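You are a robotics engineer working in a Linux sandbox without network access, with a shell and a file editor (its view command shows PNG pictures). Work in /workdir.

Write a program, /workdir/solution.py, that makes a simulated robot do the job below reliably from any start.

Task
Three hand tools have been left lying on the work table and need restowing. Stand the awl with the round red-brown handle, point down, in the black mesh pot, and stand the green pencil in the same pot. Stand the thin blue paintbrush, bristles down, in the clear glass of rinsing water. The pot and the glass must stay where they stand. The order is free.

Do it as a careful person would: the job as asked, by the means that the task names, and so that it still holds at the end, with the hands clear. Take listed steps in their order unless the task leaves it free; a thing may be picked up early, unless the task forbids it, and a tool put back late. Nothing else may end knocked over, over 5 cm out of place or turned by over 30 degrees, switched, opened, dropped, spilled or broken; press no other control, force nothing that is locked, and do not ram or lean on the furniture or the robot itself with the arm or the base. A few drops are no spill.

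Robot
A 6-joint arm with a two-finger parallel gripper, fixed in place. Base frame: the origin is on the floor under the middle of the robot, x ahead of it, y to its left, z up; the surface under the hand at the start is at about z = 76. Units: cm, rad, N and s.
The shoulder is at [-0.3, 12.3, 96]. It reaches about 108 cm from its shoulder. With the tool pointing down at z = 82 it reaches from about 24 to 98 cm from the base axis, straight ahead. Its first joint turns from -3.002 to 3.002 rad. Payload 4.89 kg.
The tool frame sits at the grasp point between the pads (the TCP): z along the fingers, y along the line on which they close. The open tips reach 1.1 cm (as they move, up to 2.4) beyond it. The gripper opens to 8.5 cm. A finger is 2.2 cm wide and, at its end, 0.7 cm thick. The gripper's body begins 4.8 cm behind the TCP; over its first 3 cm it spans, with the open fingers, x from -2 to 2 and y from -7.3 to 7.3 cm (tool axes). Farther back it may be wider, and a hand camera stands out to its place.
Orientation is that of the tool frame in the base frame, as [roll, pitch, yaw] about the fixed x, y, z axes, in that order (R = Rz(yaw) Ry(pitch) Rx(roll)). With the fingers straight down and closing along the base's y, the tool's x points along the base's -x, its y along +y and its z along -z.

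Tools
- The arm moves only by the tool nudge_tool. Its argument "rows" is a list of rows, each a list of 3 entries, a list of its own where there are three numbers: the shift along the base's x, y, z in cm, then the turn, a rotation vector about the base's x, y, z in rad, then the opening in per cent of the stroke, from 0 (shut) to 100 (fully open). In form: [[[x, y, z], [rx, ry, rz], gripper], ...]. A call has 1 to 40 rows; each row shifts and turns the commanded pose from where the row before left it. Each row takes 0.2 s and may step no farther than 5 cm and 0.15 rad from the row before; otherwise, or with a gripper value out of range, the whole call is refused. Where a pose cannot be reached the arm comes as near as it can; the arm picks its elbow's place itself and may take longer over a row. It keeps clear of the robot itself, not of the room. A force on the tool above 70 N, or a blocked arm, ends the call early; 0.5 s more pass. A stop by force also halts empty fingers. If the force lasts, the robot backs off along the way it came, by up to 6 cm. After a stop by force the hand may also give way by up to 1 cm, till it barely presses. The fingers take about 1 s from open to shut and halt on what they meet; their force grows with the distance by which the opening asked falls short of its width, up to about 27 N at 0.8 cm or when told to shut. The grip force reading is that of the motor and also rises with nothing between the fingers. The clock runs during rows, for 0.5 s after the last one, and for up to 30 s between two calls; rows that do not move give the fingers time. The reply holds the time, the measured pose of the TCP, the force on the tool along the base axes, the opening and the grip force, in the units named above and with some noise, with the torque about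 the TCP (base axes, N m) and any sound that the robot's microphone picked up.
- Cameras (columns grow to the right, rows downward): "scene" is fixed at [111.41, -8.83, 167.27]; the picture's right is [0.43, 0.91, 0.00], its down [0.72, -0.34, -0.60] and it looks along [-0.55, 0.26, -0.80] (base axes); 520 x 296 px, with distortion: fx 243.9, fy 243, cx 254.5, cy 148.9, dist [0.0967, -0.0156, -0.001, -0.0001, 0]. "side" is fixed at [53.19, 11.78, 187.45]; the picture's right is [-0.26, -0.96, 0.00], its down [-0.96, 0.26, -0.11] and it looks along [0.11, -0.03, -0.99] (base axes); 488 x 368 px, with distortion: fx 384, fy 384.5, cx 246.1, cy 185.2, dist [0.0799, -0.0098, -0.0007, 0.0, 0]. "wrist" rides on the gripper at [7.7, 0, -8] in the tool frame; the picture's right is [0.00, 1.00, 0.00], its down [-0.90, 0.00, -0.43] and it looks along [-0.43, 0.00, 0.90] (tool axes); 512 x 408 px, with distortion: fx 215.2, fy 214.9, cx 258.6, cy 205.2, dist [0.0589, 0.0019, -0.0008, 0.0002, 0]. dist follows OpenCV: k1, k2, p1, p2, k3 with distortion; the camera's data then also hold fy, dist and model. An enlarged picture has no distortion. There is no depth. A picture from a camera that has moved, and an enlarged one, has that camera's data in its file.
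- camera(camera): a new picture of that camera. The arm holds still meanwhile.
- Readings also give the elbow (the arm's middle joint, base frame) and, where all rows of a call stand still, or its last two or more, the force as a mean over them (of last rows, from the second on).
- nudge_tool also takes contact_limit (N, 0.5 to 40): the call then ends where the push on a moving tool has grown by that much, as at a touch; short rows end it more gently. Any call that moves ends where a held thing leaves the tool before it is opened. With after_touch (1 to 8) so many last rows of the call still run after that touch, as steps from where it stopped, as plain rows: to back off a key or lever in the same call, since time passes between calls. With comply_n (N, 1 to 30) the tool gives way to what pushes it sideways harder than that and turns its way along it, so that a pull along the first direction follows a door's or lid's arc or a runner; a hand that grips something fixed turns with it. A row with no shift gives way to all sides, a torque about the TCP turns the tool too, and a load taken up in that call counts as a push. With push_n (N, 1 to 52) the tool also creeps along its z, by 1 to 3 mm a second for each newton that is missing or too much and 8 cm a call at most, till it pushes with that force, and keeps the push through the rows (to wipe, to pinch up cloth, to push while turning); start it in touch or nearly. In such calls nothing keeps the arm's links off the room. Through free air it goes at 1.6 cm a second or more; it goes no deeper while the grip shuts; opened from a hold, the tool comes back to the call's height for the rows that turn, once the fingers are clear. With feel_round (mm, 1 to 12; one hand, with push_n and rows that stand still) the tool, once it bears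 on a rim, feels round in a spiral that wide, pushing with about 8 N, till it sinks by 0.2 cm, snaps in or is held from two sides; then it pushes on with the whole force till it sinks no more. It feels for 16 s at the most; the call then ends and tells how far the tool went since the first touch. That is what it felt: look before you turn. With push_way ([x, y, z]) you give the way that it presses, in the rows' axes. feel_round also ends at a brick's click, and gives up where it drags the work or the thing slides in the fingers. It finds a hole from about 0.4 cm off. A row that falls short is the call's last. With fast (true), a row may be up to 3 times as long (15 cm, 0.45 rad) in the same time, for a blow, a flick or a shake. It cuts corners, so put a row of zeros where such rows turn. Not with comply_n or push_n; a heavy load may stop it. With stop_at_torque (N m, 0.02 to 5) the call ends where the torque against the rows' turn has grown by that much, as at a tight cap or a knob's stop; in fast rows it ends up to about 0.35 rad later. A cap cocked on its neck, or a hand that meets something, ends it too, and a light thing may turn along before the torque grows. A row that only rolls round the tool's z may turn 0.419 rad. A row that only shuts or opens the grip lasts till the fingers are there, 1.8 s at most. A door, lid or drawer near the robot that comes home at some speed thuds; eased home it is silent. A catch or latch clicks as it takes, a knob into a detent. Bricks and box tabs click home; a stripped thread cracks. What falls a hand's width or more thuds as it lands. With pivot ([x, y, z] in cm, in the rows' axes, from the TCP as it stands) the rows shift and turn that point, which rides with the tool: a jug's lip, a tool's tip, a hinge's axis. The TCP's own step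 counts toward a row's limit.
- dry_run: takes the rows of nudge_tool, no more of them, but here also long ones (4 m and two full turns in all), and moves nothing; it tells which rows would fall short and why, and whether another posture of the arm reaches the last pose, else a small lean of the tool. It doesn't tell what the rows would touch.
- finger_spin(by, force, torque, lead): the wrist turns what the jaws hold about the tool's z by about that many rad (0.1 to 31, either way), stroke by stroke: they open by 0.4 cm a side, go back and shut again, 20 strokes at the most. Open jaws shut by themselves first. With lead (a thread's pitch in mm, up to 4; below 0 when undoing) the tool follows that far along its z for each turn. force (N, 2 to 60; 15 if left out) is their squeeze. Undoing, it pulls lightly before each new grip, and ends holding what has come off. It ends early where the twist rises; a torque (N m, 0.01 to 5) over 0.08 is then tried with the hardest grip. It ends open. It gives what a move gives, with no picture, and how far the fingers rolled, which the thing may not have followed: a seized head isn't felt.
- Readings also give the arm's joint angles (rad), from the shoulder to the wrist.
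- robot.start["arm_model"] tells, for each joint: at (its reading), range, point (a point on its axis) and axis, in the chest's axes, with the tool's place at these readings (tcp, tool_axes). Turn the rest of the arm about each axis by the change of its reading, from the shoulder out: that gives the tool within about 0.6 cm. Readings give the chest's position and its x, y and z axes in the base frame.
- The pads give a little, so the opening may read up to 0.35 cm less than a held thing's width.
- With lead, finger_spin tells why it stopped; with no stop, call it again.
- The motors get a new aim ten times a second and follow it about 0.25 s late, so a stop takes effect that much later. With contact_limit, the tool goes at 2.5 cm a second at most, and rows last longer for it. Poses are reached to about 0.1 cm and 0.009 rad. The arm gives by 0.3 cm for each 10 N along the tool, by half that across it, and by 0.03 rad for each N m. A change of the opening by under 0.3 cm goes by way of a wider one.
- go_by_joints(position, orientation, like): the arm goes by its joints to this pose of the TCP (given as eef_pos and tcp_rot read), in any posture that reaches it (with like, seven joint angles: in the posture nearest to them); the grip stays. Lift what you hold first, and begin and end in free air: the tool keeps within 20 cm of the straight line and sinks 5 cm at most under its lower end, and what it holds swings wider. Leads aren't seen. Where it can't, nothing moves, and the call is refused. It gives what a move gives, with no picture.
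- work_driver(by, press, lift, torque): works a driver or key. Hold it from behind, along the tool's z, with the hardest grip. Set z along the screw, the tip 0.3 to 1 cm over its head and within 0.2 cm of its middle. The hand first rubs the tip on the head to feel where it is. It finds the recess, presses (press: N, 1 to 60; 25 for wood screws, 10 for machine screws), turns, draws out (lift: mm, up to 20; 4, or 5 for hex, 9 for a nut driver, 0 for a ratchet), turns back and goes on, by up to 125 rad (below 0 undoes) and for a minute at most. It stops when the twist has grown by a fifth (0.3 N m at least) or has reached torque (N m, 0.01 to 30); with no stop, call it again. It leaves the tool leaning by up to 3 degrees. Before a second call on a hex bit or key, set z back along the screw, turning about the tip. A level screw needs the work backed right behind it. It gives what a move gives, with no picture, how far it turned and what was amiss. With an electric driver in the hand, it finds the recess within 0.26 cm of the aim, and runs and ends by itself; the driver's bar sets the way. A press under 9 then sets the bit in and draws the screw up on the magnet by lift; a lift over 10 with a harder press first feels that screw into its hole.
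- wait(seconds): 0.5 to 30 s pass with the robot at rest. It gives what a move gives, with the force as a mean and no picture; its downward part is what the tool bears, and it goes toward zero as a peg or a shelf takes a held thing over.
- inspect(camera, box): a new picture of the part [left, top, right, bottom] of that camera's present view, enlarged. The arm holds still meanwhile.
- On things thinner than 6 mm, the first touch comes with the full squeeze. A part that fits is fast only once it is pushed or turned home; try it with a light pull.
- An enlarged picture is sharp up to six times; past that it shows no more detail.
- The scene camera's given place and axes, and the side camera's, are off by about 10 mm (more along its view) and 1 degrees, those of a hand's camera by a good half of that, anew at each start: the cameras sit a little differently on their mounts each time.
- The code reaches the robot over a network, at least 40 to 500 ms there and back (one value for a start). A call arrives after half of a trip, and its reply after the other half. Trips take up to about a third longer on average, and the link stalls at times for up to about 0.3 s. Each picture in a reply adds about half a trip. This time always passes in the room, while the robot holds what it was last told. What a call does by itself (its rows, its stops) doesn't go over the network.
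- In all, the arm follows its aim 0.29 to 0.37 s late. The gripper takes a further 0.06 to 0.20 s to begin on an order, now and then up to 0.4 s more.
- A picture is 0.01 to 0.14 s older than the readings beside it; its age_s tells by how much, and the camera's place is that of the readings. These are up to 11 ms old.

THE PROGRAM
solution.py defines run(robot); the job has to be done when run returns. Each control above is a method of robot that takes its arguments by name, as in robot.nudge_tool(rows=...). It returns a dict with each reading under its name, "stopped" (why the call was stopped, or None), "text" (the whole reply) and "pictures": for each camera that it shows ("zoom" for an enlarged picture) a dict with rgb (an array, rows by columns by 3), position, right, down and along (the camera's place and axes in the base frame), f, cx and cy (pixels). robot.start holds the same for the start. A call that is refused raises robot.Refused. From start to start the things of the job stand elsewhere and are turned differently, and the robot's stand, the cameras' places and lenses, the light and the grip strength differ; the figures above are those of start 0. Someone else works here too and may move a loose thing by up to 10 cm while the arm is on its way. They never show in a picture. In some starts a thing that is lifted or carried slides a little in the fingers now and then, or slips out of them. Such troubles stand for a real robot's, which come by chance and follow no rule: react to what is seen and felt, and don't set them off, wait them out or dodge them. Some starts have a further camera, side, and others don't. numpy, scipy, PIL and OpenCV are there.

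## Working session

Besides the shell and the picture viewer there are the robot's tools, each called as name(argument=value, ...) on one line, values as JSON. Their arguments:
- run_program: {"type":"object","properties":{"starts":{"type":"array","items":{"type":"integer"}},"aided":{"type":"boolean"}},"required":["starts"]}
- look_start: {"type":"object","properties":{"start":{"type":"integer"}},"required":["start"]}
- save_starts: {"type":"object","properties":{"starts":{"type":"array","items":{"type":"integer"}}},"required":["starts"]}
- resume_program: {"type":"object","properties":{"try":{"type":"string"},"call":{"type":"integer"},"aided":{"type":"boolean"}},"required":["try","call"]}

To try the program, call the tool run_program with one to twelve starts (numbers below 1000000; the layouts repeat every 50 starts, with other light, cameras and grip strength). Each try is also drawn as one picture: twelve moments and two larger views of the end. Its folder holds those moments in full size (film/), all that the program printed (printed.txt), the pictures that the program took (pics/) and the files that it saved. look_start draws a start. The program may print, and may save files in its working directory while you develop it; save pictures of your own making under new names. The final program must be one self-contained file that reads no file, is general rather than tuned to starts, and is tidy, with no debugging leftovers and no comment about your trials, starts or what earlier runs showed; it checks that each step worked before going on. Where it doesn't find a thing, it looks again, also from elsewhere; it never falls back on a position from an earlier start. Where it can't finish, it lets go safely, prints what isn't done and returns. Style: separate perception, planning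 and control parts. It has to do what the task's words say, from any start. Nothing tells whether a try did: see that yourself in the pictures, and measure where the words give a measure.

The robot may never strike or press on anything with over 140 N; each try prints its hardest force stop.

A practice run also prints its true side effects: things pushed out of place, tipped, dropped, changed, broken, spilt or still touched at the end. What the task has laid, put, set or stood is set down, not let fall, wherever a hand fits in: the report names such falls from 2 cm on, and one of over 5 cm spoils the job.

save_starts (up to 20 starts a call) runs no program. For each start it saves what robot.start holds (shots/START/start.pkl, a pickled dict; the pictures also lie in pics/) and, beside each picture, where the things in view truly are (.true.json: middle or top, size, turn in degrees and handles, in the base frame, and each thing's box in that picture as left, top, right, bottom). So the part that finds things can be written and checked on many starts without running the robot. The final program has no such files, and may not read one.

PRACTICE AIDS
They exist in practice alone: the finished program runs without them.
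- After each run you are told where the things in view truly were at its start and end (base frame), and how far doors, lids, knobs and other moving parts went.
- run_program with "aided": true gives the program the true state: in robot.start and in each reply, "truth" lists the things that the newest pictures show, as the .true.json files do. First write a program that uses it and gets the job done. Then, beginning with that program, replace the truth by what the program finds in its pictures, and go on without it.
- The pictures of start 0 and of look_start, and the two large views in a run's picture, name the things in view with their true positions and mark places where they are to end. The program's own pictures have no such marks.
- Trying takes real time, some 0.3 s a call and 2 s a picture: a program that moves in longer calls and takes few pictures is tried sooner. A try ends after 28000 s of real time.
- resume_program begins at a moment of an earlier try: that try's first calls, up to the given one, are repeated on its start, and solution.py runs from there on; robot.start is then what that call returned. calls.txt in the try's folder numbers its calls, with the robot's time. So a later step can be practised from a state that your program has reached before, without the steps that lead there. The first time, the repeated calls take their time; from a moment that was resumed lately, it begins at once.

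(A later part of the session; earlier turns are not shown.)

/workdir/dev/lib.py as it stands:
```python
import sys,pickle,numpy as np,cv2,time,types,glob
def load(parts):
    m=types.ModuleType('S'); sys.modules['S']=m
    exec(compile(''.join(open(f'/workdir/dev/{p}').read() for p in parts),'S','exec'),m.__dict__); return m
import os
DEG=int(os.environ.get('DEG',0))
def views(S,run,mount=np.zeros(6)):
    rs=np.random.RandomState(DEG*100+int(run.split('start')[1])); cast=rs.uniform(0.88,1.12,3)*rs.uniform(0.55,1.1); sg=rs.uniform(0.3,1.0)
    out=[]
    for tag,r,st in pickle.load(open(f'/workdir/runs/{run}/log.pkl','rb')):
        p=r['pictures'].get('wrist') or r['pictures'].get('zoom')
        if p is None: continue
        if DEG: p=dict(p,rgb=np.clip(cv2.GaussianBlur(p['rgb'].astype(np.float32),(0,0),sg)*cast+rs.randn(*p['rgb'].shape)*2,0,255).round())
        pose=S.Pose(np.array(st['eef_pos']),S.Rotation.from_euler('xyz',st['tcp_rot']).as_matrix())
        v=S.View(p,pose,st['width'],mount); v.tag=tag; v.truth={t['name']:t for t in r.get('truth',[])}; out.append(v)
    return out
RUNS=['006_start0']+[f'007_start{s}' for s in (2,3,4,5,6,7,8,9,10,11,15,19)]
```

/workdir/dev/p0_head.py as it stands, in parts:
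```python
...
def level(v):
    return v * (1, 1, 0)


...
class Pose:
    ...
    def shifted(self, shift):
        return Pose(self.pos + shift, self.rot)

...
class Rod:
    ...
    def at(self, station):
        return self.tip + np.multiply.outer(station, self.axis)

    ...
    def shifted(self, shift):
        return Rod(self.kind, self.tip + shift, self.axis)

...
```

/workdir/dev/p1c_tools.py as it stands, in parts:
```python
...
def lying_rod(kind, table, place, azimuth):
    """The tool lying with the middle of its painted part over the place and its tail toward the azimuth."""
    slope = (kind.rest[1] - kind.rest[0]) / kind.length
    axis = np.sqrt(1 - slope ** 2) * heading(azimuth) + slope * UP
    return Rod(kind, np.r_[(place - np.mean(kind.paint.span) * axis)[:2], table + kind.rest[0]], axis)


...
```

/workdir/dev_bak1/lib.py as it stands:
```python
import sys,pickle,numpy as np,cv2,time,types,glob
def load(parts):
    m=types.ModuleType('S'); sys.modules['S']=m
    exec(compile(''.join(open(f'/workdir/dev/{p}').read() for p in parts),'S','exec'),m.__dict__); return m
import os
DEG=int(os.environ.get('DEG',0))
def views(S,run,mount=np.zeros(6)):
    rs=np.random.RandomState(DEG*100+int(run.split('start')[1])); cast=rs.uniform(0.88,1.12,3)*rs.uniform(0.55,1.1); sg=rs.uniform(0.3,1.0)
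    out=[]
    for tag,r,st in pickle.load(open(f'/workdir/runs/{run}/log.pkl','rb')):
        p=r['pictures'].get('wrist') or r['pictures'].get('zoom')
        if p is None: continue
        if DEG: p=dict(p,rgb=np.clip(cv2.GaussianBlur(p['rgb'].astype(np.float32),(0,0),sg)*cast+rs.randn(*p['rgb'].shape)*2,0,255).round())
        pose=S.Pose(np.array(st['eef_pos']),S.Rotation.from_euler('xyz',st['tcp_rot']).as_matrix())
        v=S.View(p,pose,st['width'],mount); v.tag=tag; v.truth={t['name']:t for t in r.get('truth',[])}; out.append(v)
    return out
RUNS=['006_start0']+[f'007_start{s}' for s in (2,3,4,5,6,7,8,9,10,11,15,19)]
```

```bash
cd /workdir; cat dev/p3_ctrl.py dev/p4_job.py
```

```text
# ======================================================================================
# Control
# ======================================================================================

MAX_ROWS, ROW_SHIFT, ROW_TURN = 40, 4.0, 0.13


class Hand:
    """Moves the arm and the fingers, and keeps the newest readings."""

    def __init__(self, robot):
        self.robot, self.reading = robot, robot.start
        self.opening = float(np.clip(100 * robot.start["width"] / STROKE, 0, 100))

    @property
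    def pose(self):
        return Pose(np.array(self.reading["eef_pos"]),
                    Rotation.from_euler("xyz", self.reading["tcp_rot"]).as_matrix())

    @property
    def joints(self):
        return np.delete(self.reading["joint angles"], 2)

    @property
    def width(self):
        return self.reading["width"]

    def _rows(self, poses, step):
        rows, last = [], self.pose
        for pose in poses:
            shift, twist = pose.pos - last.pos, rotvec(pose.rot @ last.rot.T)
            count = int(max(np.linalg.norm(shift) / step, np.linalg.norm(twist) / ROW_TURN)) + 1
            rows += [[(shift / count).tolist(), (twist / count).tolist(), self.opening]] * count
            last = pose
        return rows

    def can_follow(self, poses):
        """Whether the robot's own check finds every pose within reach."""
        rows = self._rows(poses, ROW_SHIFT)
        if len(rows) > MAX_ROWS:
            rows = self._rows(poses[len(poses) % 2 == 0::2], ROW_SHIFT)
        return "would fall short" not in self.robot.dry_run(rows=rows[:MAX_ROWS])["text"]

    def follow(self, poses, step=ROW_SHIFT, **options):
        """Go through the poses; returns why the arm stopped early, or None."""
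        rows = self._rows(poses, step)
        for first in range(0, len(rows), MAX_ROWS):
            self.reading = self.robot.nudge_tool(rows=rows[first:first + MAX_ROWS], **options)
            if self.reading["stopped"]:
                return self.reading["stopped"]
        return None

    def go(self, poses, step=ROW_SHIFT):
        """A move through free air, which has to arrive."""
        stopped = self.follow(poses, step)
        if not stopped and not self.pose.is_near(poses[-1], 0.5, 0.03):
            stopped = self.follow(poses[-1:], step)
        if stopped or not self.pose.is_near(poses[-1], 1.0, 0.06):
            raise Setback(f"a move did not arrive ({stopped or 'it fell short'})")

    def feel(self, poses, force=3.0, step=2.0):
        """A slow move that ends at a touch; tells whether it ended early."""
        return self.follow(poses, step, contact_limit=force) is not None

    def set_width(self, width):
        self.opening = float(np.clip(100 * width / STROKE, 0, 100))
        self.reading = self.robot.nudge_tool(rows=[[[0, 0, 0], [0, 0, 0], self.opening]])

    def rest(self, seconds=0.5):
        self.reading = self.robot.wait(seconds=seconds)


class Eyes:
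    """Takes pictures with the hand camera."""

    def __init__(self, robot, hand):
        self.robot, self.hand, self.mount = robot, hand, np.zeros(6)

    def _view(self, picture):
        return View(picture, self.hand.pose, self.hand.width, self.mount)

    def look(self):
        return self._view(self.robot.camera(camera="wrist")["pictures"]["wrist"])

    def enlarge(self, view, point, reach):
        """A picture of what lies within this reach of a point of the present view."""
        half = reach * view.focal[0] / distance(point, view.camera.pos)
        box = np.clip(view.project(point[None]) + [[-half], [half]], 0, view.rgb.shape[1::-1])
        return self._view(self.robot.inspect(camera="wrist", box=box.astype(int).ravel().tolist())["pictures"]["zoom"])


# ======================================================================================
# The job
# ======================================================================================

GROUND = Patch(np.array([10.0, -60.0]), np.array([120.0, 75.0]), 0.18)   # all that the arm can reach of the table
MESH_TEXTURE, TOOL_HELD = 0.05, 0.08
MAX_SETBACKS, MAX_TOURS, MAX_CHECKS = 10, 5, 4


class Job:
    def __init__(self, robot):
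        self.robot, self.world = robot, World()
        self.hand = Hand(robot)
        self.eyes = Eyes(robot, self.hand)
        self.planner = Planner(Kinematics(robot.start), self.world)
        self.tours = 0
        self.calibrated = False
        self.done = set()                           # tools that were seen standing in their vessels
        self.leads = {kind: [] for kind in TOOLS}   # places at which to look for a tool that is not in sight
        self.doubted = set()                        # vessels that need a new look
        self.setbacks = dict.fromkeys(TOOLS, 0)
        self.held = None                            # the tool in the hand, in the tool frame
        self.grasp = self.slot = None

    def run(self):
        try:
            for _ in range(MAX_CHECKS):
                while self.tools_to_do():
                    kind = self.tools_to_do()[0]
                    if not self.attempt(self.stow, kind):
                        self.setbacks[kind] += 1
                checked = [self.attempt(self.check_vessel, vessel) for vessel in (POT, GLASS)]
                if all(checked) and not self.tools_to_do():
                    break
        finally:
            self.attempt(self.put_back)
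            self.attempt(self.rise)
        for kind in TOOLS:
            print(f"{'Done' if kind in self.done else 'NOT DONE'}: the {kind.name} in the {kind.vessel.name}")

    def tools_to_do(self):
        """The tool in the hand comes first, and one that keeps giving trouble comes last."""
        kinds = [kind for kind in TOOLS if kind not in self.done and self.setbacks[kind] < MAX_SETBACKS]
        return sorted(kinds, key=lambda kind: (not self.holds(kind), self.setbacks[kind] // 3))

    def attempt(self, step, *arguments):
        """Do a step; after a setback, get the hand out of the way. Tells whether the step worked."""
        try:
            step(*arguments)
            return True
        except (Setback, self.robot.Refused) as trouble:
            print(f"Setback: {trouble}")
        if step != self.recover:
            self.attempt(self.recover)
        return False

    def stow(self, kind):
        if not self.holds(kind):
            self.put_back()
        for vessel in (POT, GLASS):
            if vessel in self.doubted:
                self.check_vessel(vessel)
        if len(self.world.vessels) < 2 and (kind.vessel not in self.world.vessels or self.tours < 2):
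            self.survey()
        if kind.vessel not in self.world.vessels:
            raise Setback(f"the {kind.vessel.name} was not found")
        if kind in self.done:
            return
        if self.held is None:
            if kind not in self.world.lying:
                self.search(kind)
            self.pick_up(kind)
        self.stand_up()
        self.check_vessel(kind.vessel)
        if kind not in self.done:
            raise Setback(f"the {kind.name} is not seen standing in the {kind.vessel.name}")

    # ---- moving

    def holds(self, kind):
        return self.held is not None and self.held.kind is kind

    def grips(self, kind):
        """Whether the gap between the fingers is that of this tool."""
        widths = 2 * kind.radius(np.array(kind.grips))
        return 0.55 * widths.min() < self.hand.width < widths.max() + 0.3

    def require_reach(self, poses, culprit):
        """Have the robot check a way beforehand; if it fails, later plans shun the pose that it served."""
        if not self.hand.can_follow(poses):
            self.planner.shunned.append(culprit)
            raise Setback("the arm cannot follow a move")

    def travel(self, goal):
        try:
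            poses = self.planner.route(self.hand.pose, self.hand.joints, goal, self.hand.width, self.held)
            self.require_reach(poses, goal)
            self.hand.go(poses)
        except Setback:
            if self.held is None or self.grips(self.held.kind):
                self.planner.shunned.append(goal)
            raise

    def rise(self):
        poses = self.planner.way_up(self.hand.pose, self.hand.width, self.held)
        if poses:
            self.hand.feel(poses, force=8)

    def recover(self):
        self.hand.rest(1.0)
        if self.held is not None and not self.grips(self.held.kind):
            kind, below = self.held.kind, level(self.held.moved(self.hand.pose).middle) + self.world.table * UP
            print(f"The {kind.name} has left the fingers")
            self.leads[kind] = [below]
            self.doubted.update(vessel for vessel, foot in self.world.vessels.items() if distance(foot, below) < 15)
            self.held = None
            self.hand.set_width(self.hand.width + 2)
            self.hand.feel([self.hand.pose.shifted(UP - 4 * self.hand.pose.rot[:, 2])], force=8)
        self.rise()

    # ---- finding things

    def look_from(self, pose):
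        """The view from the pose in a list, which is empty if the arm does not get there."""
        if self.held is None and self.hand.width < STROKE - 0.5:
            self.hand.set_width(STROKE)
        return [self.eyes.look()] if self.attempt(self.travel, pose) else []

    def look_round(self, target, reach):
        """Two views of the target from different sides."""
        views = []
        for _ in range(6):
            views += self.look_from(self.planner.side_view(target, reach, self.hand.joints, self.held,
                                                           [view.hand for view in views]))
            if len(views) == 2:
                return views
        raise Setback("the arm did not get to its viewpoints")

    def survey(self):
        """Look over the whole table for whatever is missing."""
        if self.tours == MAX_TOURS:
            raise Setback("the table has been searched in vain")
        poses = self.planner.survey(self.hand.joints, self.held, self.tours)
        self.tours += 1
        views = [view for pose in poses for view in self.look_from(pose)]
        if len(views) < 3:
            raise Setback("the arm did not get to its viewpoints")
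        if not self.calibrated:
            mount, surface, agreed = calibrate(views, GROUND, self.world.table + MAT)
            if agreed < 60:
                raise Setback("the views of the table do not agree")
            self.eyes.mount, self.world.table, self.calibrated = mount, surface - MAT, True
        for kind in TOOLS:
            if not (kind in self.world.lying or kind in self.done or self.holds(kind)):
                sightings = find_lying(views, kind, GROUND, self.world.table)
                self.leads[kind] = [seen.rod.middle for seen in sightings if seen.score > 0.05][:3]
                self.note_lying(sightings)
        if len(self.world.vessels) < 2:
            for _, middle in find_rims(views, GROUND, self.world.table + (POT.rim + GLASS.rim) / 2, 1.0, 5):
                known = any(distance(level(middle), level(foot)) < 6 for foot in self.world.vessels.values())
                if len(self.world.vessels) < 2 and not known:
                    self.attempt(self.identify_vessel, middle)

    def note_lying(self, sightings):
        """Take the best of the plain sightings as the tool's place; tells whether there is one."""
        plain = [seen.rod for seen in sightings if seen.is_plain]
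        if plain:
            self.world.lying[plain[0].kind] = plain[0]
        return bool(plain)

    def search(self, kind):
        """Find a tool that is not in sight: near where it may be, else all over the table."""
        if not self.leads[kind]:
            self.survey()
        while self.leads[kind] and kind not in self.world.lying:
            lead = self.leads[kind].pop(0)
            self.note_lying(find_lying(self.look_round(lead, 38), kind, Patch.about(lead, 28, 0.15), self.world.table))
        if kind not in self.world.lying:
            self.doubted.add(kind.vessel)
            raise Setback(f"the {kind.name} was not found")

    def identify_vessel(self, middle):
        """Look closely at what may be a rim, and tell mesh from glass."""
        views = self.look_round(middle - 3 * UP, 30)
        score, middle = find_rims(views, Patch.about(middle, 8, 0.1), middle[2], 0.3)[0]
        close_view = self.eyes.enlarge(views[-1], middle - 3 * UP, 7)
        foot = level(middle) + self.world.table * UP
        vessel = POT if mesh_texture(close_view, foot) > MESH_TEXTURE else GLASS
        if rim_is_real(score, close_view, middle) and vessel not in self.world.vessels:
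            self.world.vessels[vessel] = foot
            self.take_stock(views, vessel, likeliest_rim(views, self.world, vessel)[1])

    def check_vessel(self, vessel):
        """See where the vessel is and what stands in it; what is missed is looked for once more, from elsewhere."""
        found = False
        for _ in range(2 if vessel in self.world.vessels else 0):
            views = self.look_round(self.world.vessels[vessel] + 9 * UP, 33)
            score, foot = likeliest_rim(views, self.world, vessel)
            if rim_is_real(score, self.eyes.enlarge(views[-1], foot + 6 * UP, 7), foot + vessel.rim * UP):
                found = True
                if self.take_stock(views, vessel, foot):
                    break
            self.planner.shunned += [view.hand for view in views]
        self.doubted.discard(vessel)
        if not found:
            self.world.vessels.pop(vessel, None)
            self.done = {kind for kind in self.done if kind.vessel is not vessel}

    def take_stock(self, views, vessel, foot):
        """Note the vessel's place and the tools in it; tells whether all that should be there are seen."""
        shift, self.world.vessels[vessel] = foot - self.world.vessels[vessel], foot
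        complete = True
        for kind in TOOLS:
            if kind.vessel is not vessel or self.holds(kind):
                continue
            seen = find_standing(views, kind, foot)
            if seen.is_fair and (kind not in self.world.lying or seen.is_plain):
                self.done.add(kind)
                self.world.standing[kind] = seen.rod
                self.world.lying.pop(kind, None)
            elif kind in self.world.standing:
                if kind in self.done:
                    self.leads[kind] = [foot]
                self.done.discard(kind)
                self.world.standing[kind] = self.world.standing[kind].shifted(shift)
                complete = False
        return complete

    def watch_vessels(self, view, vessels):
        """Make sure that those of the vessels that are in view stand where they stood."""
        for vessel in vessels:
            if vessel in self.world.vessels and rim_in_view(view, self.world, vessel) > 0.6:
                if not vessel_in_place(view, self.world, vessel):
                    self.doubted.add(vessel)
                    self.planner.shunned.append(view.hand)
                    raise Setback(f"the {vessel.name} is not seen where it stood")

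    # ---- picking up

    def lose_sight_of(self, kind, why):
        self.leads[kind] = [self.world.lying.pop(kind).middle]
        raise Setback(f"the {kind.name} {why}")

    def hover_over(self, kind):
        """Go over the tool till a look from there bears out the planned grasp."""
        grasp = self.planner.grasp(self.world.lying[kind], self.hand.joints)
        for _ in range(4):
            if abs(self.hand.width - grasp.opening) > 0.3:
                self.hand.set_width(grasp.opening)
            self.travel(grasp.hover)
            view, near = self.eyes.look(), Patch.about(self.world.lying[kind].middle, 22, 0.15)
            if not self.note_lying(find_lying([view], kind, near, self.world.table, 2)):
                self.lose_sight_of(kind, "is not where it lay")
            self.watch_vessels(view, (POT, GLASS))
            last, grasp = grasp, self.planner.grasp(self.world.lying[kind], self.hand.joints)
            if grasp.hover.is_near(last.hover, 2.0, 0.12) and grasp.opening == last.opening:
                self.require_reach([grasp.hover, grasp.pose], grasp.pose)
                self.hand.go([grasp.hover])
                return grasp
        raise Setback(f"the looks at the {kind.name} do not agree")

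    def reach_down(self, kind, grasp):
        """Lower the open fingers round the tool; for a thin one, feel for the table."""
        blocked = self.hand.feel([grasp.pose.shifted(1.2 * UP)])
        if not blocked:
            thin = kind.finger_height < MAT
            touched = self.hand.feel([grasp.pose.shifted(-0.6 * thin * UP)], step=0.25)
            blocked = touched and self.hand.pose.pos[2] > grasp.pose.pos[2] + 0.55
            if touched:
                self.hand.go([self.hand.pose.shifted(0.08 * UP)])
        if blocked:
            self.planner.shunned.append(grasp.pose)
            self.doubted.update(self.world.vessels)
            raise Setback(f"the hand met something on its way down to the {kind.name}")

    def pick_up(self, kind):
        grasp = self.hover_over(kind)
        self.world.standing.pop(kind, None)
        width = 2 * kind.radius(kind.grips[0])
        try:
            slot = self.planner.slot(grasp.held, width, self.planner.arm.joints(grasp.hover))
        except Setback:
            self.planner.shunned.append(grasp.pose)
            raise
        self.reach_down(kind, grasp)
        planned = self.world.lying[kind]
        if planned.axis @ grasp.pose.rot[:, 0] > 0:
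            planned = planned.reversed()
        seen = fit_lying([self.eyes.look()], planned)
        between = seen.rod.moved(self.hand.pose.inverse())
        held = pinched(between)
        aside = abs(between.at((np.array([0, 0, 1.8]) - between.tip) @ between.axis)[1])
        if not seen.is_plain or aside > (grasp.opening - width) / 2 or distance(held.tip, grasp.held.tip) > 1.2:
            self.lose_sight_of(kind, "is not between the fingers")
        self.hand.set_width(0)
        if not self.grips(kind):
            self.hand.set_width(grasp.opening)
            self.planner.shunned.append(grasp.pose)
            self.lose_sight_of(kind, "was missed")
        del self.world.lying[kind]
        self.held, self.grasp, self.slot = held, replace(grasp, pose=self.hand.pose), slot
        self.hand.go([grasp.hover], step=3.0)

    def put_back(self):
        """Lay the held tool down where it was picked up."""
        if self.held is None:
            return
        kind = self.held.kind
        self.travel(self.grasp.hover)
        self.hand.feel([self.grasp.pose.shifted(0.1 * UP)], force=8)
        self.leads[kind] = [self.held.moved(self.hand.pose).middle]
        self.held = None
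        self.hand.set_width(self.grasp.opening)
        self.rise()

    # ---- standing up

    def plan_stand(self):
        """Keep to the chosen slot while it is good, and choose another once it is not."""
        if self.planner.slot_cost(self.held, self.hand.width, self.slot, self.hand.joints) > 2.5:
            self.slot = self.planner.slot(self.held, self.hand.width, self.hand.joints)
        return self.planner.stand(self.held, self.slot)

    def require_grip(self):
        if not self.grips(self.held.kind):
            raise Setback(f"the {self.held.kind.name} is no longer held")

    def line_up(self):
        """Bring the tool to the vessel, and see how the two lie."""
        kind = self.held.kind
        self.require_grip()
        self.travel(self.plan_stand().view)
        view = self.eyes.look()
        seen = fit_held(view, self.held.moved(view.hand))
        if seen.score < TOOL_HELD:
            self.hand.rest()
            self.require_grip()
            self.put_back()
            raise Setback(f"the {kind.name} is not seen as it was gripped")
        self.held = pinched(seen.rod.moved(view.hand.inverse()))
        self.watch_vessels(view, (kind.vessel,))
        return self.plan_stand()

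    def stand_up(self):
        kind, hand = self.held.kind, self.hand
        way = self.line_up()
        self.travel(way.entry)
        self.require_reach([way.inside, way.down, *way.leaning, way.away], way.down)
        if hand.feel([way.inside]):
            self.require_grip()
            self.doubted.add(kind.vessel)
            raise Setback(f"the {kind.name} met something at the mouth of the {kind.vessel.name}")
        self.watch_vessels(self.eyes.look(), (kind.vessel,))
        touched = hand.feel([way.down.shifted(1.2 * UP)]) or hand.feel([way.down.shifted(-1.2 * UP)], 2.5, 0.25)
        self.require_grip()
        short = hand.pose.pos[2] - way.down.pos[2]
        if not touched or short > 2.5:
            self.doubted.add(kind.vessel)
            self.planner.shunned.append(way.down)
            raise Setback(f"the {kind.name} did not meet the floor of the {kind.vessel.name}")
        self.held = self.held.shifted(-short * self.held.axis)
        way = self.planner.stand(self.held, self.slot)
        hand.feel(way.leaning, force=4)
        self.require_grip()
        self.world.standing[kind] = standing_rod(kind, self.world.vessels[kind.vessel], self.slot.azimuth)
        self.leads[kind] = [self.world.vessels[kind.vessel]]
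        self.held = None
        self.doubted.add(kind.vessel)
        hand.set_width(hand.width + 2)
        hand.rest()
        hand.go([way.away, way.away.shifted(3 * UP)], step=2.0)


def run(robot):
    Job(robot).run()
```

```bash
cd /workdir; cat dev/p1b_vessel.py dev/p1c_tools.py; cat dev/plantest.py dev/x3.py dev/t_log.py dev/ed.py
```

```text
# ======================================================================================
# Perception: the pot and the glass
# ======================================================================================

RIM_RADIUS, RIM_HALF_WIDTH = 3.83, 0.22


def ring_fit(view, patch, height):
    """For each middle on the patch: how well edges follow a rim there, and the share of it in view."""
    image, valid = view.level_picture(patch, height, view.shade())
    slope = gradient(blur(image, 0.7))
    valid = cv2.erode(valid.astype(np.float32), np.ones((5, 5), np.uint8))
    edges = valid * slope ** 2 / (np.abs(slope) ** 2 + 0.15 ** 2)
    span = np.arange(-int(4.4 / patch.step), int(4.4 / patch.step) + 1) * patch.step
    offset = span[None, :] + 1j * span[:, None]
    band = np.clip(1.5 - np.abs(np.abs(offset) - RIM_RADIUS) / (RIM_HALF_WIDTH + patch.step / 2), 0, 1)
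    band /= band.sum()
    ring = band * np.exp(2j * np.angle(offset))

    def correlate(image, kernel):
        return cv2.filter2D(image.astype(np.float32), -1, kernel, borderType=cv2.BORDER_CONSTANT)

    return correlate(edges.real, ring.real) + correlate(edges.imag, ring.imag), correlate(valid, band)


def find_rims(views, patch, height, doubt, count=1):
    """The likeliest rims at this height, as (score, middle). Doubt counts against thin evidence."""
    fits, shares = zip(*(ring_fit(view, patch, height) for view in views))
    score = np.sum(fits, axis=0) / (np.sum(shares, axis=0) + doubt)
    rims = []
    for _ in range(count):
        _, best, _, (x, y) = cv2.minMaxLoc(score[1:-1, 1:-1])
        near = score[y:y + 3, x:x + 3]
        cell = np.array([x + 1, y + 1]) + np.clip([parabola_peak(near[1]), parabola_peak(near[:, 1])], -0.5, 0.5)
        rims.append((best, patch.place(cell, height)))
        cv2.circle(score, (x + 1, y + 1), int(5 / patch.step), 0, -1)
    return rims


def rim_is_real(score, close_view, middle):
    """Whether an enlarged view bears out a rim that plain views show with this score."""
    closer, place = find_rims([close_view], Patch.about(middle, 5.5, 0.1), middle[2], 0.15)[0]
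    return (score + closer) / 2 > 0.34 and distance(place, middle) < 1.0


def mesh_texture(view, foot):
    """Fine contrast on the wall of the vessel at this place: high for mesh, low for glass."""
    angle, height = np.meshgrid(np.linspace(0, 2 * np.pi, 480), np.linspace(3.0, 8.4, 60))
    wall = foot + np.dstack([3.7 * np.cos(angle), 3.7 * np.sin(angle), height])
    pixels = view.project(wall)
    shade = view.shade()
    fine = blur(np.abs(shade - blur(shade, 3.0)), 3.0)
    valid = view.read(view.free, pixels) > 0.99
    return float(np.percentile(view.read(fine, pixels)[valid], 30)) if valid.any() else 0.0


def likeliest_rim(views, world, kind):
    """The place near its last one where the vessel most likely stands, as (score, foot)."""
    rims = find_rims(views, Patch.about(world.vessels[kind], 17, 0.12), world.table + kind.rim, 0.15 * len(views), 3)
    others = [foot for other, foot in world.vessels.items() if other is not kind]
    feet = ((score, middle - kind.rim * UP) for score, middle in rims)
    return next(((score, foot) for score, foot in feet if all(distance(foot, other) > 6 for other in others)),
                (0.0, world.vessels[kind]))


def rim_in_view(view, world, kind):
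    """The share of the vessel's rim that the view should show well."""
    patch = Patch.about(world.vessels[kind], 5.5, 0.25)
    share = ring_fit(view, patch, world.table + kind.rim)[1]
    return share[share.shape[0] // 2, share.shape[1] // 2]


def vessel_in_place(view, world, kind):
    """Whether this view shows the vessel where it was."""
    last = world.vessels[kind]
    score, middle = find_rims([view], Patch.about(last, 5.5, 0.1), world.table + kind.rim, 0.15)[0]
    rival = likeliest_rim([view], world, kind)[0]
    return score > max(0.25, rival - 0.08) and distance(middle - kind.rim * UP, last) < 1.0


# ======================================================================================
# Perception: the tools
# ======================================================================================

@dataclass
class Sighting:
    rod: Rod
    evidence: float   # length that looks like the tool less length that does not, over all views
    seen: float       # length in view, over all views
    colour: float     # how plainly its paint shows in the second best view, or in the only one

    @property
    def score(self):
        return self.evidence / (self.seen + 0.25 * self.rod.kind.length)

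    @property
    def is_plain(self):
        """Good enough for a tool that lies in the open."""
        return self.score > 0.17 and self.colour > 0.3

    @property
    def is_fair(self):
        """Good enough for a tool that is partly hidden in its vessel."""
        return self.score > 0.03 and self.colour > 0.15


def likeness(views, kind, tips, axes):
    """Evidence, length in view and colour (see Sighting), with a row for each of many placings of a tool.

    Its painted part must have the colour that its surroundings lack, or a glare; the rest must be a ridge.
    """
    spacing = 0.3
    stations = np.arange(spacing / 2, kind.length, spacing)
    painted = ramp(np.minimum(stations - kind.paint.span[0], kind.paint.span[1] - stations), -spacing / 2, spacing / 2)
    own_radius = kind.radius(stations)
    from_widest = stations - stations[np.argmax(own_radius)]
    points = tips[:, None] + stations[:, None] * axes[:, None]
    evidence, seen, shown = np.zeros(len(tips)), np.zeros(len(tips)), np.zeros((len(views), len(tips)))
    for index, view in enumerate(views):
        middle = view.project(points)
        free = view.read(view.free, middle)
        if not free.any():
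            continue
        rays = points - view.camera.pos
        normal = np.cross(axes[:, None], unit(rays))
        bulge = np.sqrt(np.maximum(own_radius.max() ** 2 - from_widest ** 2 * (normal ** 2).sum(axis=2), 0))
        radius = np.maximum(own_radius, bulge)   # seen from its end, the widest part hides others
        free *= np.maximum(painted, bulge < own_radius + 0.2)
        across = 10 * (view.project(points + 0.1 * unit(normal)) - middle)
        flank = radius + 0.12 + 1.8 * np.linalg.norm(rays, axis=2) / view.focal[0]
        left, inner_left, inner_right, right = (
            (middle + offset[..., None] * across).astype(np.float32)
            for offset in (-flank, -0.65 * radius, 0.65 * radius, flank))
        paint = view.painted(kind.paint)
        inner = [view.read(paint, pixels) for pixels in (inner_left, middle, inner_right)]
        beside = np.maximum(view.read(paint, left), view.read(paint, right))
        contrast = np.maximum(np.mean(inner, axis=0) - beside, 0)
        colour = ramp(np.array(inner), 0, 0.8).mean(axis=0) * 1.3 * contrast / (contrast + 0.45)
        over_left, over_right = (view.read(view.tone, middle) - view.read(view.tone, side) for side in (left, right))
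        ridge = np.maximum((over_left * over_right).mean(axis=2), 0)
        glare = ramp(np.minimum(over_left, over_right).min(axis=2), 0.1, 0.5)
        shown[index] = (free * painted * colour).sum(axis=1) / ((free * painted).sum(axis=1) + 1)
        has_colour = ramp(shown[index], 0.15, 0.5)[:, None]
        coat = np.maximum(colour, 0.55 * glare * has_colour) - 0.35
        bare = has_colour * (0.7 * ridge / (ridge + 0.03) - 0.25 - 0.7 * colour)
        evidence += spacing * (free * (painted * coat + (1 - painted) * bare)).sum(axis=1)
        seen += spacing * free.sum(axis=1)
    return np.column_stack([evidence, seen, np.sort(shown, axis=0)[-2:].min(axis=0)])


def likeliest(views, rods):
    rows = likeness(views, rods[0].kind, np.array([rod.tip for rod in rods]), np.array([rod.axis for rod in rods]))
    best = np.argmax(rows[:, 0])
    return Sighting(rods[best], *rows[best])


def fit_rod(views, rod, station, freedoms, stiffness=0.0):
    """Shift a placing, from coarse to fine, till it is most like the views.

    A freedom is a first step, as the shifts of the tip and of the station, which keeps its distance
    from the tip. Stiffness is the evidence that it costs to go one such step from the given placing.
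    """
    ends, freedoms = rod.at(np.array([0.0, station])), np.array(freedoms)
    grid = np.array(list(product((0, -1, 1, -2, 2), repeat=len(freedoms))), float)
    values = np.zeros(len(freedoms))
    for scale in (1, 0.5, 0.25, 0.1):
        tried = values + scale * grid
        tips, pivots = (ends + np.tensordot(tried, freedoms, 1)).transpose(1, 0, 2)
        axes = unit(pivots - tips)
        rows = likeness(views, rod.kind, pivots - station * axes, axes)
        best = np.argmax(rows[:, 0] - (stiffness * tried ** 2).sum(axis=1))
        values = tried[best]
    return Sighting(Rod(rod.kind, pivots[best] - station * axes[best], axes[best]), *rows[best])


def lying_rod(kind, table, place, azimuth):
    """The tool lying with the middle of its painted part over the place and its tail toward the azimuth."""
    slope = (kind.rest[1] - kind.rest[0]) / kind.length
    axis = np.sqrt(1 - slope ** 2) * heading(azimuth) + slope * UP
    return Rod(kind, np.r_[(place - np.mean(kind.paint.span) * axis)[:2], table + kind.rest[0]], axis)


def painted_spots(views, kind, patch, height, count):
    """Places where a streak of the tool's colour and size stands out at this height."""
    total, cover = 0, 0
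    for view in views:
        image, valid = view.level_picture(patch, height, ramp(view.painted(kind.paint), 0, 1.5))
        total, cover = total + image * valid, cover + valid
    paint = (total / (cover + 0.3)).astype(np.float32)
    half = np.ptp(kind.paint.span) / 2
    cells = int((half + 1.5) / patch.step)
    offset = Patch(np.zeros(2), np.full(2, 2 * cells + 0.5), 1).points(0) - (cells, cells, 0)
    response = np.zeros_like(paint)
    for azimuth in np.linspace(0, np.pi, 24, endpoint=False):
        along, across = (patch.step * offset @ heading(a) for a in (azimuth, azimuth + np.pi / 2))
        outside = np.maximum(np.abs(along) - half, np.abs(across) - kind.radius(np.mean(kind.paint.span)))
        core, border = outside < 0.1, (outside > 0.4) & (outside < 1.2)
        kernel = core / core.sum() - border / border.sum()
        response = np.maximum(response, cv2.filter2D(paint, -1, kernel, borderType=cv2.BORDER_CONSTANT))
    spots = []
    for _ in range(count):
        _, best, _, cell = cv2.minMaxLoc(response)
        if best > 0.06:
            spots.append(patch.place(cell, height))
        cv2.circle(response, cell, int(4 / patch.step), 0, -1)
    return spots


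def fit_lying(views, rod):
    along = unit(rod.axis * (1, 1, 0))
    side = np.cross(UP, along)
    return fit_rod(views, rod, np.mean(rod.kind.paint.span),
                   [(0.7 * along, 0.7 * along), (0.25 * side, 0.25 * side), (0.4 * side, 0 * side)])


def find_lying(views, kind, patch, table, count=4):
    """Sightings of the tool lying on the patch, best first."""
    height = lying_rod(kind, table, np.zeros(3), 0).at(np.mean(kind.paint.span))[2]
    found = []
    for spot in painted_spots(views, kind, patch, height, count):
        first = likeliest(views, [lying_rod(kind, table, spot, a) for a in np.radians(np.arange(0, 360, 2.5))]).rod
        other_way = lying_rod(kind, table, spot, np.arctan2(-first.axis[1], -first.axis[0]))
        found.append(max((fit_lying(views, rod) for rod in (first, other_way)), key=lambda seen: seen.evidence))
    return sorted(found, key=lambda seen: -seen.score)


def fit_held(view, held):
    """The held tool, given and found in the base frame.

    The camera sees a slide much as it sees a swing between the pads. The tool's weight tells them
    apart: it slides tip first, and swings away from the camera.
    """
    side = view.hand.rot[:, 1]
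    away = np.cross(side, held.axis)
    away *= np.sign(away @ view.hand.rot[:, 2])
    station = (view.hand.pos + 1.5 * view.hand.rot[:, 2] - held.tip) @ held.axis
    fits = []
    for way, freedom, stiffness in ((-held.axis, (1.1 * held.axis, 1.1 * held.axis), 0.05),
                                    (away, (1.3 * away, 0 * away), 0.3)):
        fit = fit_rod([view], held, station, [freedom, (0.2 * side, 0.08 * side)], np.array([stiffness, 0.01]))
        fits.append((fit.evidence - 2 * max(0.0, (held.tip - fit.rod.tip) @ way - 0.3), fit))
    return max(fits, key=lambda entry: entry[0])[1]


def standing_rod(kind, foot, azimuth, skew=0.0):
    """The tool at rest in its vessel: shaft on the rim at the azimuth, tip at the wall across, or skew of that."""
    vessel = kind.vessel
    tip = foot + vessel.floor * UP - (vessel.floor_radius - kind.radius(0)) * heading(azimuth + skew)
    reach = vessel.bore - 1.2 * kind.radius(1.2 * (vessel.height - vessel.floor))
    return Rod(kind, tip, unit(foot + vessel.height * UP + reach * heading(azimuth) - tip))


def find_standing(views, kind, foot):
    """The likeliest way for the tool to be standing in its vessel, tip down."""
    first = likeliest(views, [standing_rod(kind, foot, azimuth, skew) for azimuth, skew in
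                              product(np.radians(np.arange(0, 360, 5)), np.radians(np.arange(-60, 61, 15)))]).rod
    x, y = 0.25 * np.eye(3)[:2]
    return fit_rod(views, first, 1.2 * kind.vessel.height, [(x, 0 * x), (y, 0 * y), (0 * x, x), (0 * y, y)], 0.02)


from lib import *
import json
S=load(['p0_head.py','p1a_view.py','p1b_vessel.py','p1c_tools.py','p2_plan.py','p3_ctrl.py'])
NAMES={'pencil':S.PENCIL,'awl':S.AWL,'art brush':S.BRUSH}
JIT=int(sys.argv[1]) if len(sys.argv)>1 else 0
rs=np.random.RandomState(JIT); tmax=0
for s in range(20):
    d=pickle.load(open(f'../shots/{s}/start.pkl','rb'))
    K=S.Kinematics(d); W=S.World(); P=S.Planner(K,W)
    class Rb: start=d
    h=S.Hand(Rb); q=h.joints
    for f in glob.glob(f'../shots/{s}/pics/*.true.json'):
        for t in json.load(open(f))['things']:
            if t['name']=='tool pot': W.vessels[S.POT]=np.array(t['centre'][:2]+[76.])
            if t['name']=='rinsing glass': W.vessels[S.GLASS]=np.array(t['centre'][:2]+[76.])
            if t['name'] in NAMES:
                k=NAMES[t['name']]; r=S.lying_rod(k,76,np.zeros(3),np.radians(t['yaw']+180+(rs.uniform(-40,40) if JIT else 0))); W.lying[k]=r.shifted(S.level(np.array(t['centre'])-r.middle))
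    if JIT:
        for k in list(W.vessels)+list(W.lying):
            for _ in range(20):
                sh=rs.uniform(4,10)*S.heading(rs.uniform(0,7))
                if k in W.vessels:
                    if all(S.vessel_gap(r.spheres(),k,W.vessels[k]+sh)>1.5 for r in W.lying.values()): W.vessels[k]=W.vessels[k]+sh; break
                elif P.gap(W.lying[k].shifted(sh).spheres())>1.5: W.lying[k]=W.lying[k].shifted(sh); break
    out=[]; pose=h.pose
    if not JIT:
      for tour in (0,1,2):
        W2=S.World(); P2=S.Planner(K,W2); sv=P2.survey(q,None,tour); p0,q0=pose,q; bad=0
        for p in sv:
            try: P2.route(p0,q0,p,8.5,None); p0,q0=p,K.joints(p)
            except S.Setback: bad+=1
        out.append(f'{len(sv)}-{bad}')
    for k in S.TOOLS:
      try:
        g=P.grasp(W.lying[k],q); W.lying.pop(k)
        r=P.route(pose,q,g.hover,3,None)
        q=K.joints(g.hover); w_=2*k.radius(k.grips[0]); t0=time.time()
        sl=P.slot(g.held,w_,q); w=P.stand(g.held,sl); tmax=max(tmax,time.time()-t0)
        r=P.route(g.hover,q,w.view,w_,g.held)
        out.append(f"{k.name[:3]} c{g.cost:.1f} t{np.degrees(np.arccos(-g.pose.rot[2,2])):.0f} h{g.hover.pos[2]-g.pose.pos[2]:.0f} c{P.slot_cost(g.held,w_,sl,q):.1f} r{np.degrees(sl.roll):.0f} s{np.degrees(sl.slant):.0f} n{len(r)} z{max(p.pos[2] for p in r):.0f}")
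        W.standing[k]=S.standing_rod(k,W.vessels[k.vessel],sl.azimuth); pose=w.away.shifted(3*S.UP); q=K.joints(pose)
        taken=[]
        for _ in range(2):
            p=P.side_view(W.vessels[k.vessel]+9*S.UP,33,q,None,taken); taken.append(p)
            P.route(pose,q,p,8.5,None); pose=p; q=K.joints(p)
      except S.Setback as e: out.append(f'{k.name} !!{e} {[f.round() for f in W.vessels.values()]} tilt {np.degrees(np.arccos(-g.pose.rot[2,2])):.0f} {g.held.tip.round(1)}')
    line=' | '.join(out)
    if not JIT or '!!' in line: print(s,line)
print(tmax)
from drawrod import *
G=S.Patch(np.array([10,-60.]),np.array([120,75.]),0.4)
for run in sorted(os.path.basename(p) for p in glob.glob('/workdir/runs/01[13]_*')):
    V,t=loadrun(run); T={}
    for v in V[:8]: T.update(v.truth)
    ins=np.array([T[n]['centre'] for n in ('tool pot','rinsing glass','pencil','art brush','awl')]); t0=time.time()
    e=S.find_edge(V[:8],G,t,np.array([6,0,76.]),ins); print(run,round(np.degrees(np.arctan2(e.normal[1],e.normal[0]))),e.inland(ins).round(1),round(time.time()-t0,1))
V,t=loadrun('013_start16')
for i,v in enumerate(V):
    if v.tag.split()[0]=='pick_up' and 'pencil' in v.truth and np.linalg.norm((v.hand.pos-v.truth['pencil']['centre'])[:2])<9:
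        f=S.find_lying([v],S.PENCIL,S.Patch.about(np.array(v.truth['pencil']['centre']),22,0.15),t,2)[0]; print(i,v.tag,round(f.score,2),round(f.colour,2),err(f.rod,true_rod(v.truth['pencil'])))


import pickle as _pickle, sys as _sys, time as _time
_run = run
def run(robot):
    log = []; out = open('trace.txt', 'w')
    def pr(*a): print(f"[{state['t']:6.1f}]", *a, file=out, flush=True)
    state = {'t': 0.0, 'reading': robot.start}
    class Proxy:
        Refused = robot.Refused; start = robot.start
        def __getattr__(self, name):
            def call(**kw):
                r = getattr(robot, name)(**kw)
                who = []; f = _sys._getframe(1)
                while f: who.append(f.f_code.co_name); f = f.f_back
                who = [w for w in who if w in Job.__dict__ and w not in ('attempt', 'run', 'stow', 'look_from', 'look_round')]
                if 'would fall short' in r: pr('    DRY', who[:2], r['text'][:200])
                if 'eef_pos' in r:
                    state['reading'] = r; state['t'] = r['time']
                    pr(name, who[:2], len(kw.get('rows', [])), r['eef_pos'], 'w', r['width'], 'f', r['contact_force'], (r['stopped'] or '')[:60], r.get('sound', ''))
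                if r.get('pictures'):
                    log.append((who[-1] + ' ' + who[0] + (' zoom' if name == 'inspect' else ''), r, state['reading'])); pr('PICTURE', len(log) - 1, log[-1][0])
                    for t in r.get('truth', []):
                        if job.held is not None and t['name'].split()[-1] in job.held.kind.name: pr('    TRUTH held', t['name'], t['centre'], 'believed', job.held.moved(job.hand.pose).middle.round(2))
                        if t['name'] in ('tool pot', 'rinsing glass') and t['centre'] != state.get(t['name']): pr('    TRUTH', t['name'], t['centre']); state[t['name']] = t['centre']
                return r
            return call
    g = globals()
    def wrap(name, show):
        f = g[name]
        def h(*a, **k):
            t = _time.process_time(); r = f(*a, **k); pr('   ', name, show(r, *a), f'cpu {_time.process_time() - t:.2f}'); return r
        g[name] = h
    sg = lambda s: f"{s.rod.kind.name} score {s.score:.2f}/{s.colour:.2f} mid {s.rod.middle.round(1)} axis {s.rod.axis.round(2)}"
    wrap('find_lying', lambda r, *a: [sg(s) for s in r[:2]])
    wrap('find_standing', lambda r, *a: sg(r))
    wrap('fit_held', lambda r, v, h: sg(r) + f" tip moved {(r.rod.tip - h.tip).round(2)}")
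    wrap('find_rims', lambda r, *a: [(round(s, 2), m.round(2).tolist()) for s, m in r[:3]])
    wrap('rim_is_real', lambda r, *a: r)
    wrap('mesh_texture', lambda r, *a: round(r, 3))
    wrap('rim_in_view', lambda r, *a: round(float(r), 2))
    wrap('calibrate', lambda r, *a: (r[0].round(3), round(r[1], 2), r[2]))
    import builtins
    g['print'] = lambda *a, **k: builtins.print(*a, **k) if k else (pr('>>>', *a), builtins.print(*a) if 'Done' not in str(a[0]) else None)
    job = Job(Proxy())
    try:
        job.run()
    finally:
        _pickle.dump(log, open('log.pkl', 'wb')); _pickle.dump((job.eyes.mount, job.world.table), open('mount.pkl', 'wb'))
def sub(path, pairs):
    s=open('/workdir/dev/'+path).read()
    for a,b in pairs:
        assert s.count(a)==1,(path,a,s.count(a)); s=s.replace(a,b)
    open('/workdir/dev/'+path,'w').write(s)
def between(path,a,b):
    s=open('/workdir/dev/'+path).read(); i=s.index(a); return s[i:s.index(b,i) if b else None]
```

```bash
cd /workdir/dev; cat > x5.py <<'E'
from lib import *
import json
S=load(['p0_head.py'])
NAMES={'pencil':S.PENCIL,'awl':S.AWL,'art brush':S.BRUSH}
n=np.array([0.7071,0.7071,0]); others={}
for s in range(20):
    T={}
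    for f in glob.glob(f'../shots/{s}/pics/*.true.json'):
        for t in json.load(open(f))['things']: T[t['name']]=t
    off=np.array(T['awl']['centre'])@n-47.8
    o=[]
    for name,k in NAMES.items():
        t=T[name]; r=S.lying_rod(k,76,np.zeros(3),np.radians(t['yaw']+180)); r=r.shifted(S.level(np.array(t['centre'])-r.middle))
        o.append(f"{name} {r.tip@n-off:.0f}..{r.at(k.length)@n-off:.0f}")
    for name in ('tool pot','rinsing glass'): o.append(f"{name} {np.array(T[name]['centre'])@n-off:.0f}")
    for name,t in T.items():
        if name not in NAMES and name not in ('tool pot','rinsing glass'): others.setdefault(name,[]).append((t.get('size'),round(np.array(t.get('centre',t.get('top')))@n-off)))
    print(s,' | '.join(o))
for k,v in others.items(): print(k,len(v),v[0][0],[x[1] for x in v])
E
python x5.py
```

```text
Traceback (most recent call last):
  File "/workdir/dev/x5.py", line 13, in <module>
    t=T[name]; r=S.lying_rod(k,76,np.zeros(3),np.radians(t['yaw']+180)); r=r.shifted(S.level(np.array(t['centre'])-r.middle))
                 ^^^^^^^^^^^
AttributeError: module 'S' has no attribute 'lying_rod'
```

View /workdir/start0/pics/000_side.png

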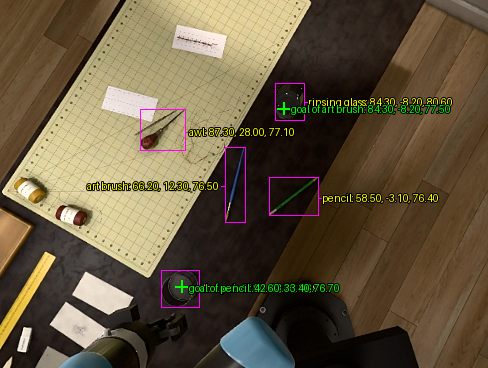

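```bash
cd /workdir/dev; sed -i "s/S=load(\['p0_head.py'\])/S=load(['p0_head.py','p1a_view.py','p1b_vessel.py','p1c_tools.py'])/" x5.py; python x5.py
```

```text
0 pencil 2..9 | awl 46..50 | art brush 19..25 | tool pot 20 | rinsing glass 20
1 pencil 14..9 | awl 46..50 | art brush 25..19 | tool pot 14 | rinsing glass 10
2 pencil 12..26 | awl 46..50 | art brush 7..9 | tool pot 11 | rinsing glass 20
3 pencil 16..22 | awl 46..50 | art brush 8..2 | tool pot 23 | rinsing glass 5
4 pencil 1..15 | awl 46..50 | art brush 10..-1 | tool pot 17 | rinsing glass 13
5 pencil 26..25 | awl 46..50 | art brush 10..1 | tool pot 17 | rinsing glass 21
6 pencil 2..14 | awl 46..50 | art brush 21..-1 | tool pot 21 | rinsing glass 12
7 pencil -1..13 | awl 46..50 | art brush 21..12 | tool pot 15 | rinsing glass 21
8 pencil 8..20 | awl 46..50 | art brush 29..27 | tool pot 15 | rinsing glass 15
9 pencil 6..10 | awl 46..50 | art brush 24..17 | tool pot 18 | rinsing glass 12
10 pencil 3..7 | awl 46..50 | art brush 23..15 | tool pot 18 | rinsing glass 22
11 pencil 15..5 | awl 46..50 | art brush 22..17 | tool pot 17 | rinsing glass 13
12 pencil 19..2 | awl 46..50 | art brush 6..18 | tool pot 23 | rinsing glass 12
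13 pencil 15..6 | awl 46..50 | art brush 22..27 | tool pot 4 | rinsing glass 17
14 pencil 19..8 | awl 46..50 | art brush 22..22 | tool pot 14 | rinsing glass 10
15 pencil -0..17 | awl 46..50 | art brush 27..22 | tool pot 7 | rinsing glass 7
16 pencil 20..14 | awl 46..50 | art brush 24..27 | tool pot 12 | rinsing glass 7
17 pencil 24..19 | awl 46..50 | art brush 6..8 | tool pot 7 | rinsing glass 12
18 pencil 1..5 | awl 46..50 | art brush 20..17 | tool pot 19 | rinsing glass 11
19 pencil 7..7 | awl 46..50 | art brush 25..22 | tool pot 11 | rinsing glass 17
blank board 5 [15.2, 7.1, 0.2] [38, 38, 38, 38, 38]
thread roll 1 [4.1, 4.1, 7.4] [56]
yellow thread 4 None [38, 38, 38, 38]
red thread tail 3 None [37, 37, 37]
red thread 4 None [38, 38, 38, 38]
yellow thread tail 2 None [40, 40]
cover board 1 [14.8, 10.5, 0.2] [38]
curved needle 1 [4.6, 2.7, 0.1] [31]
```

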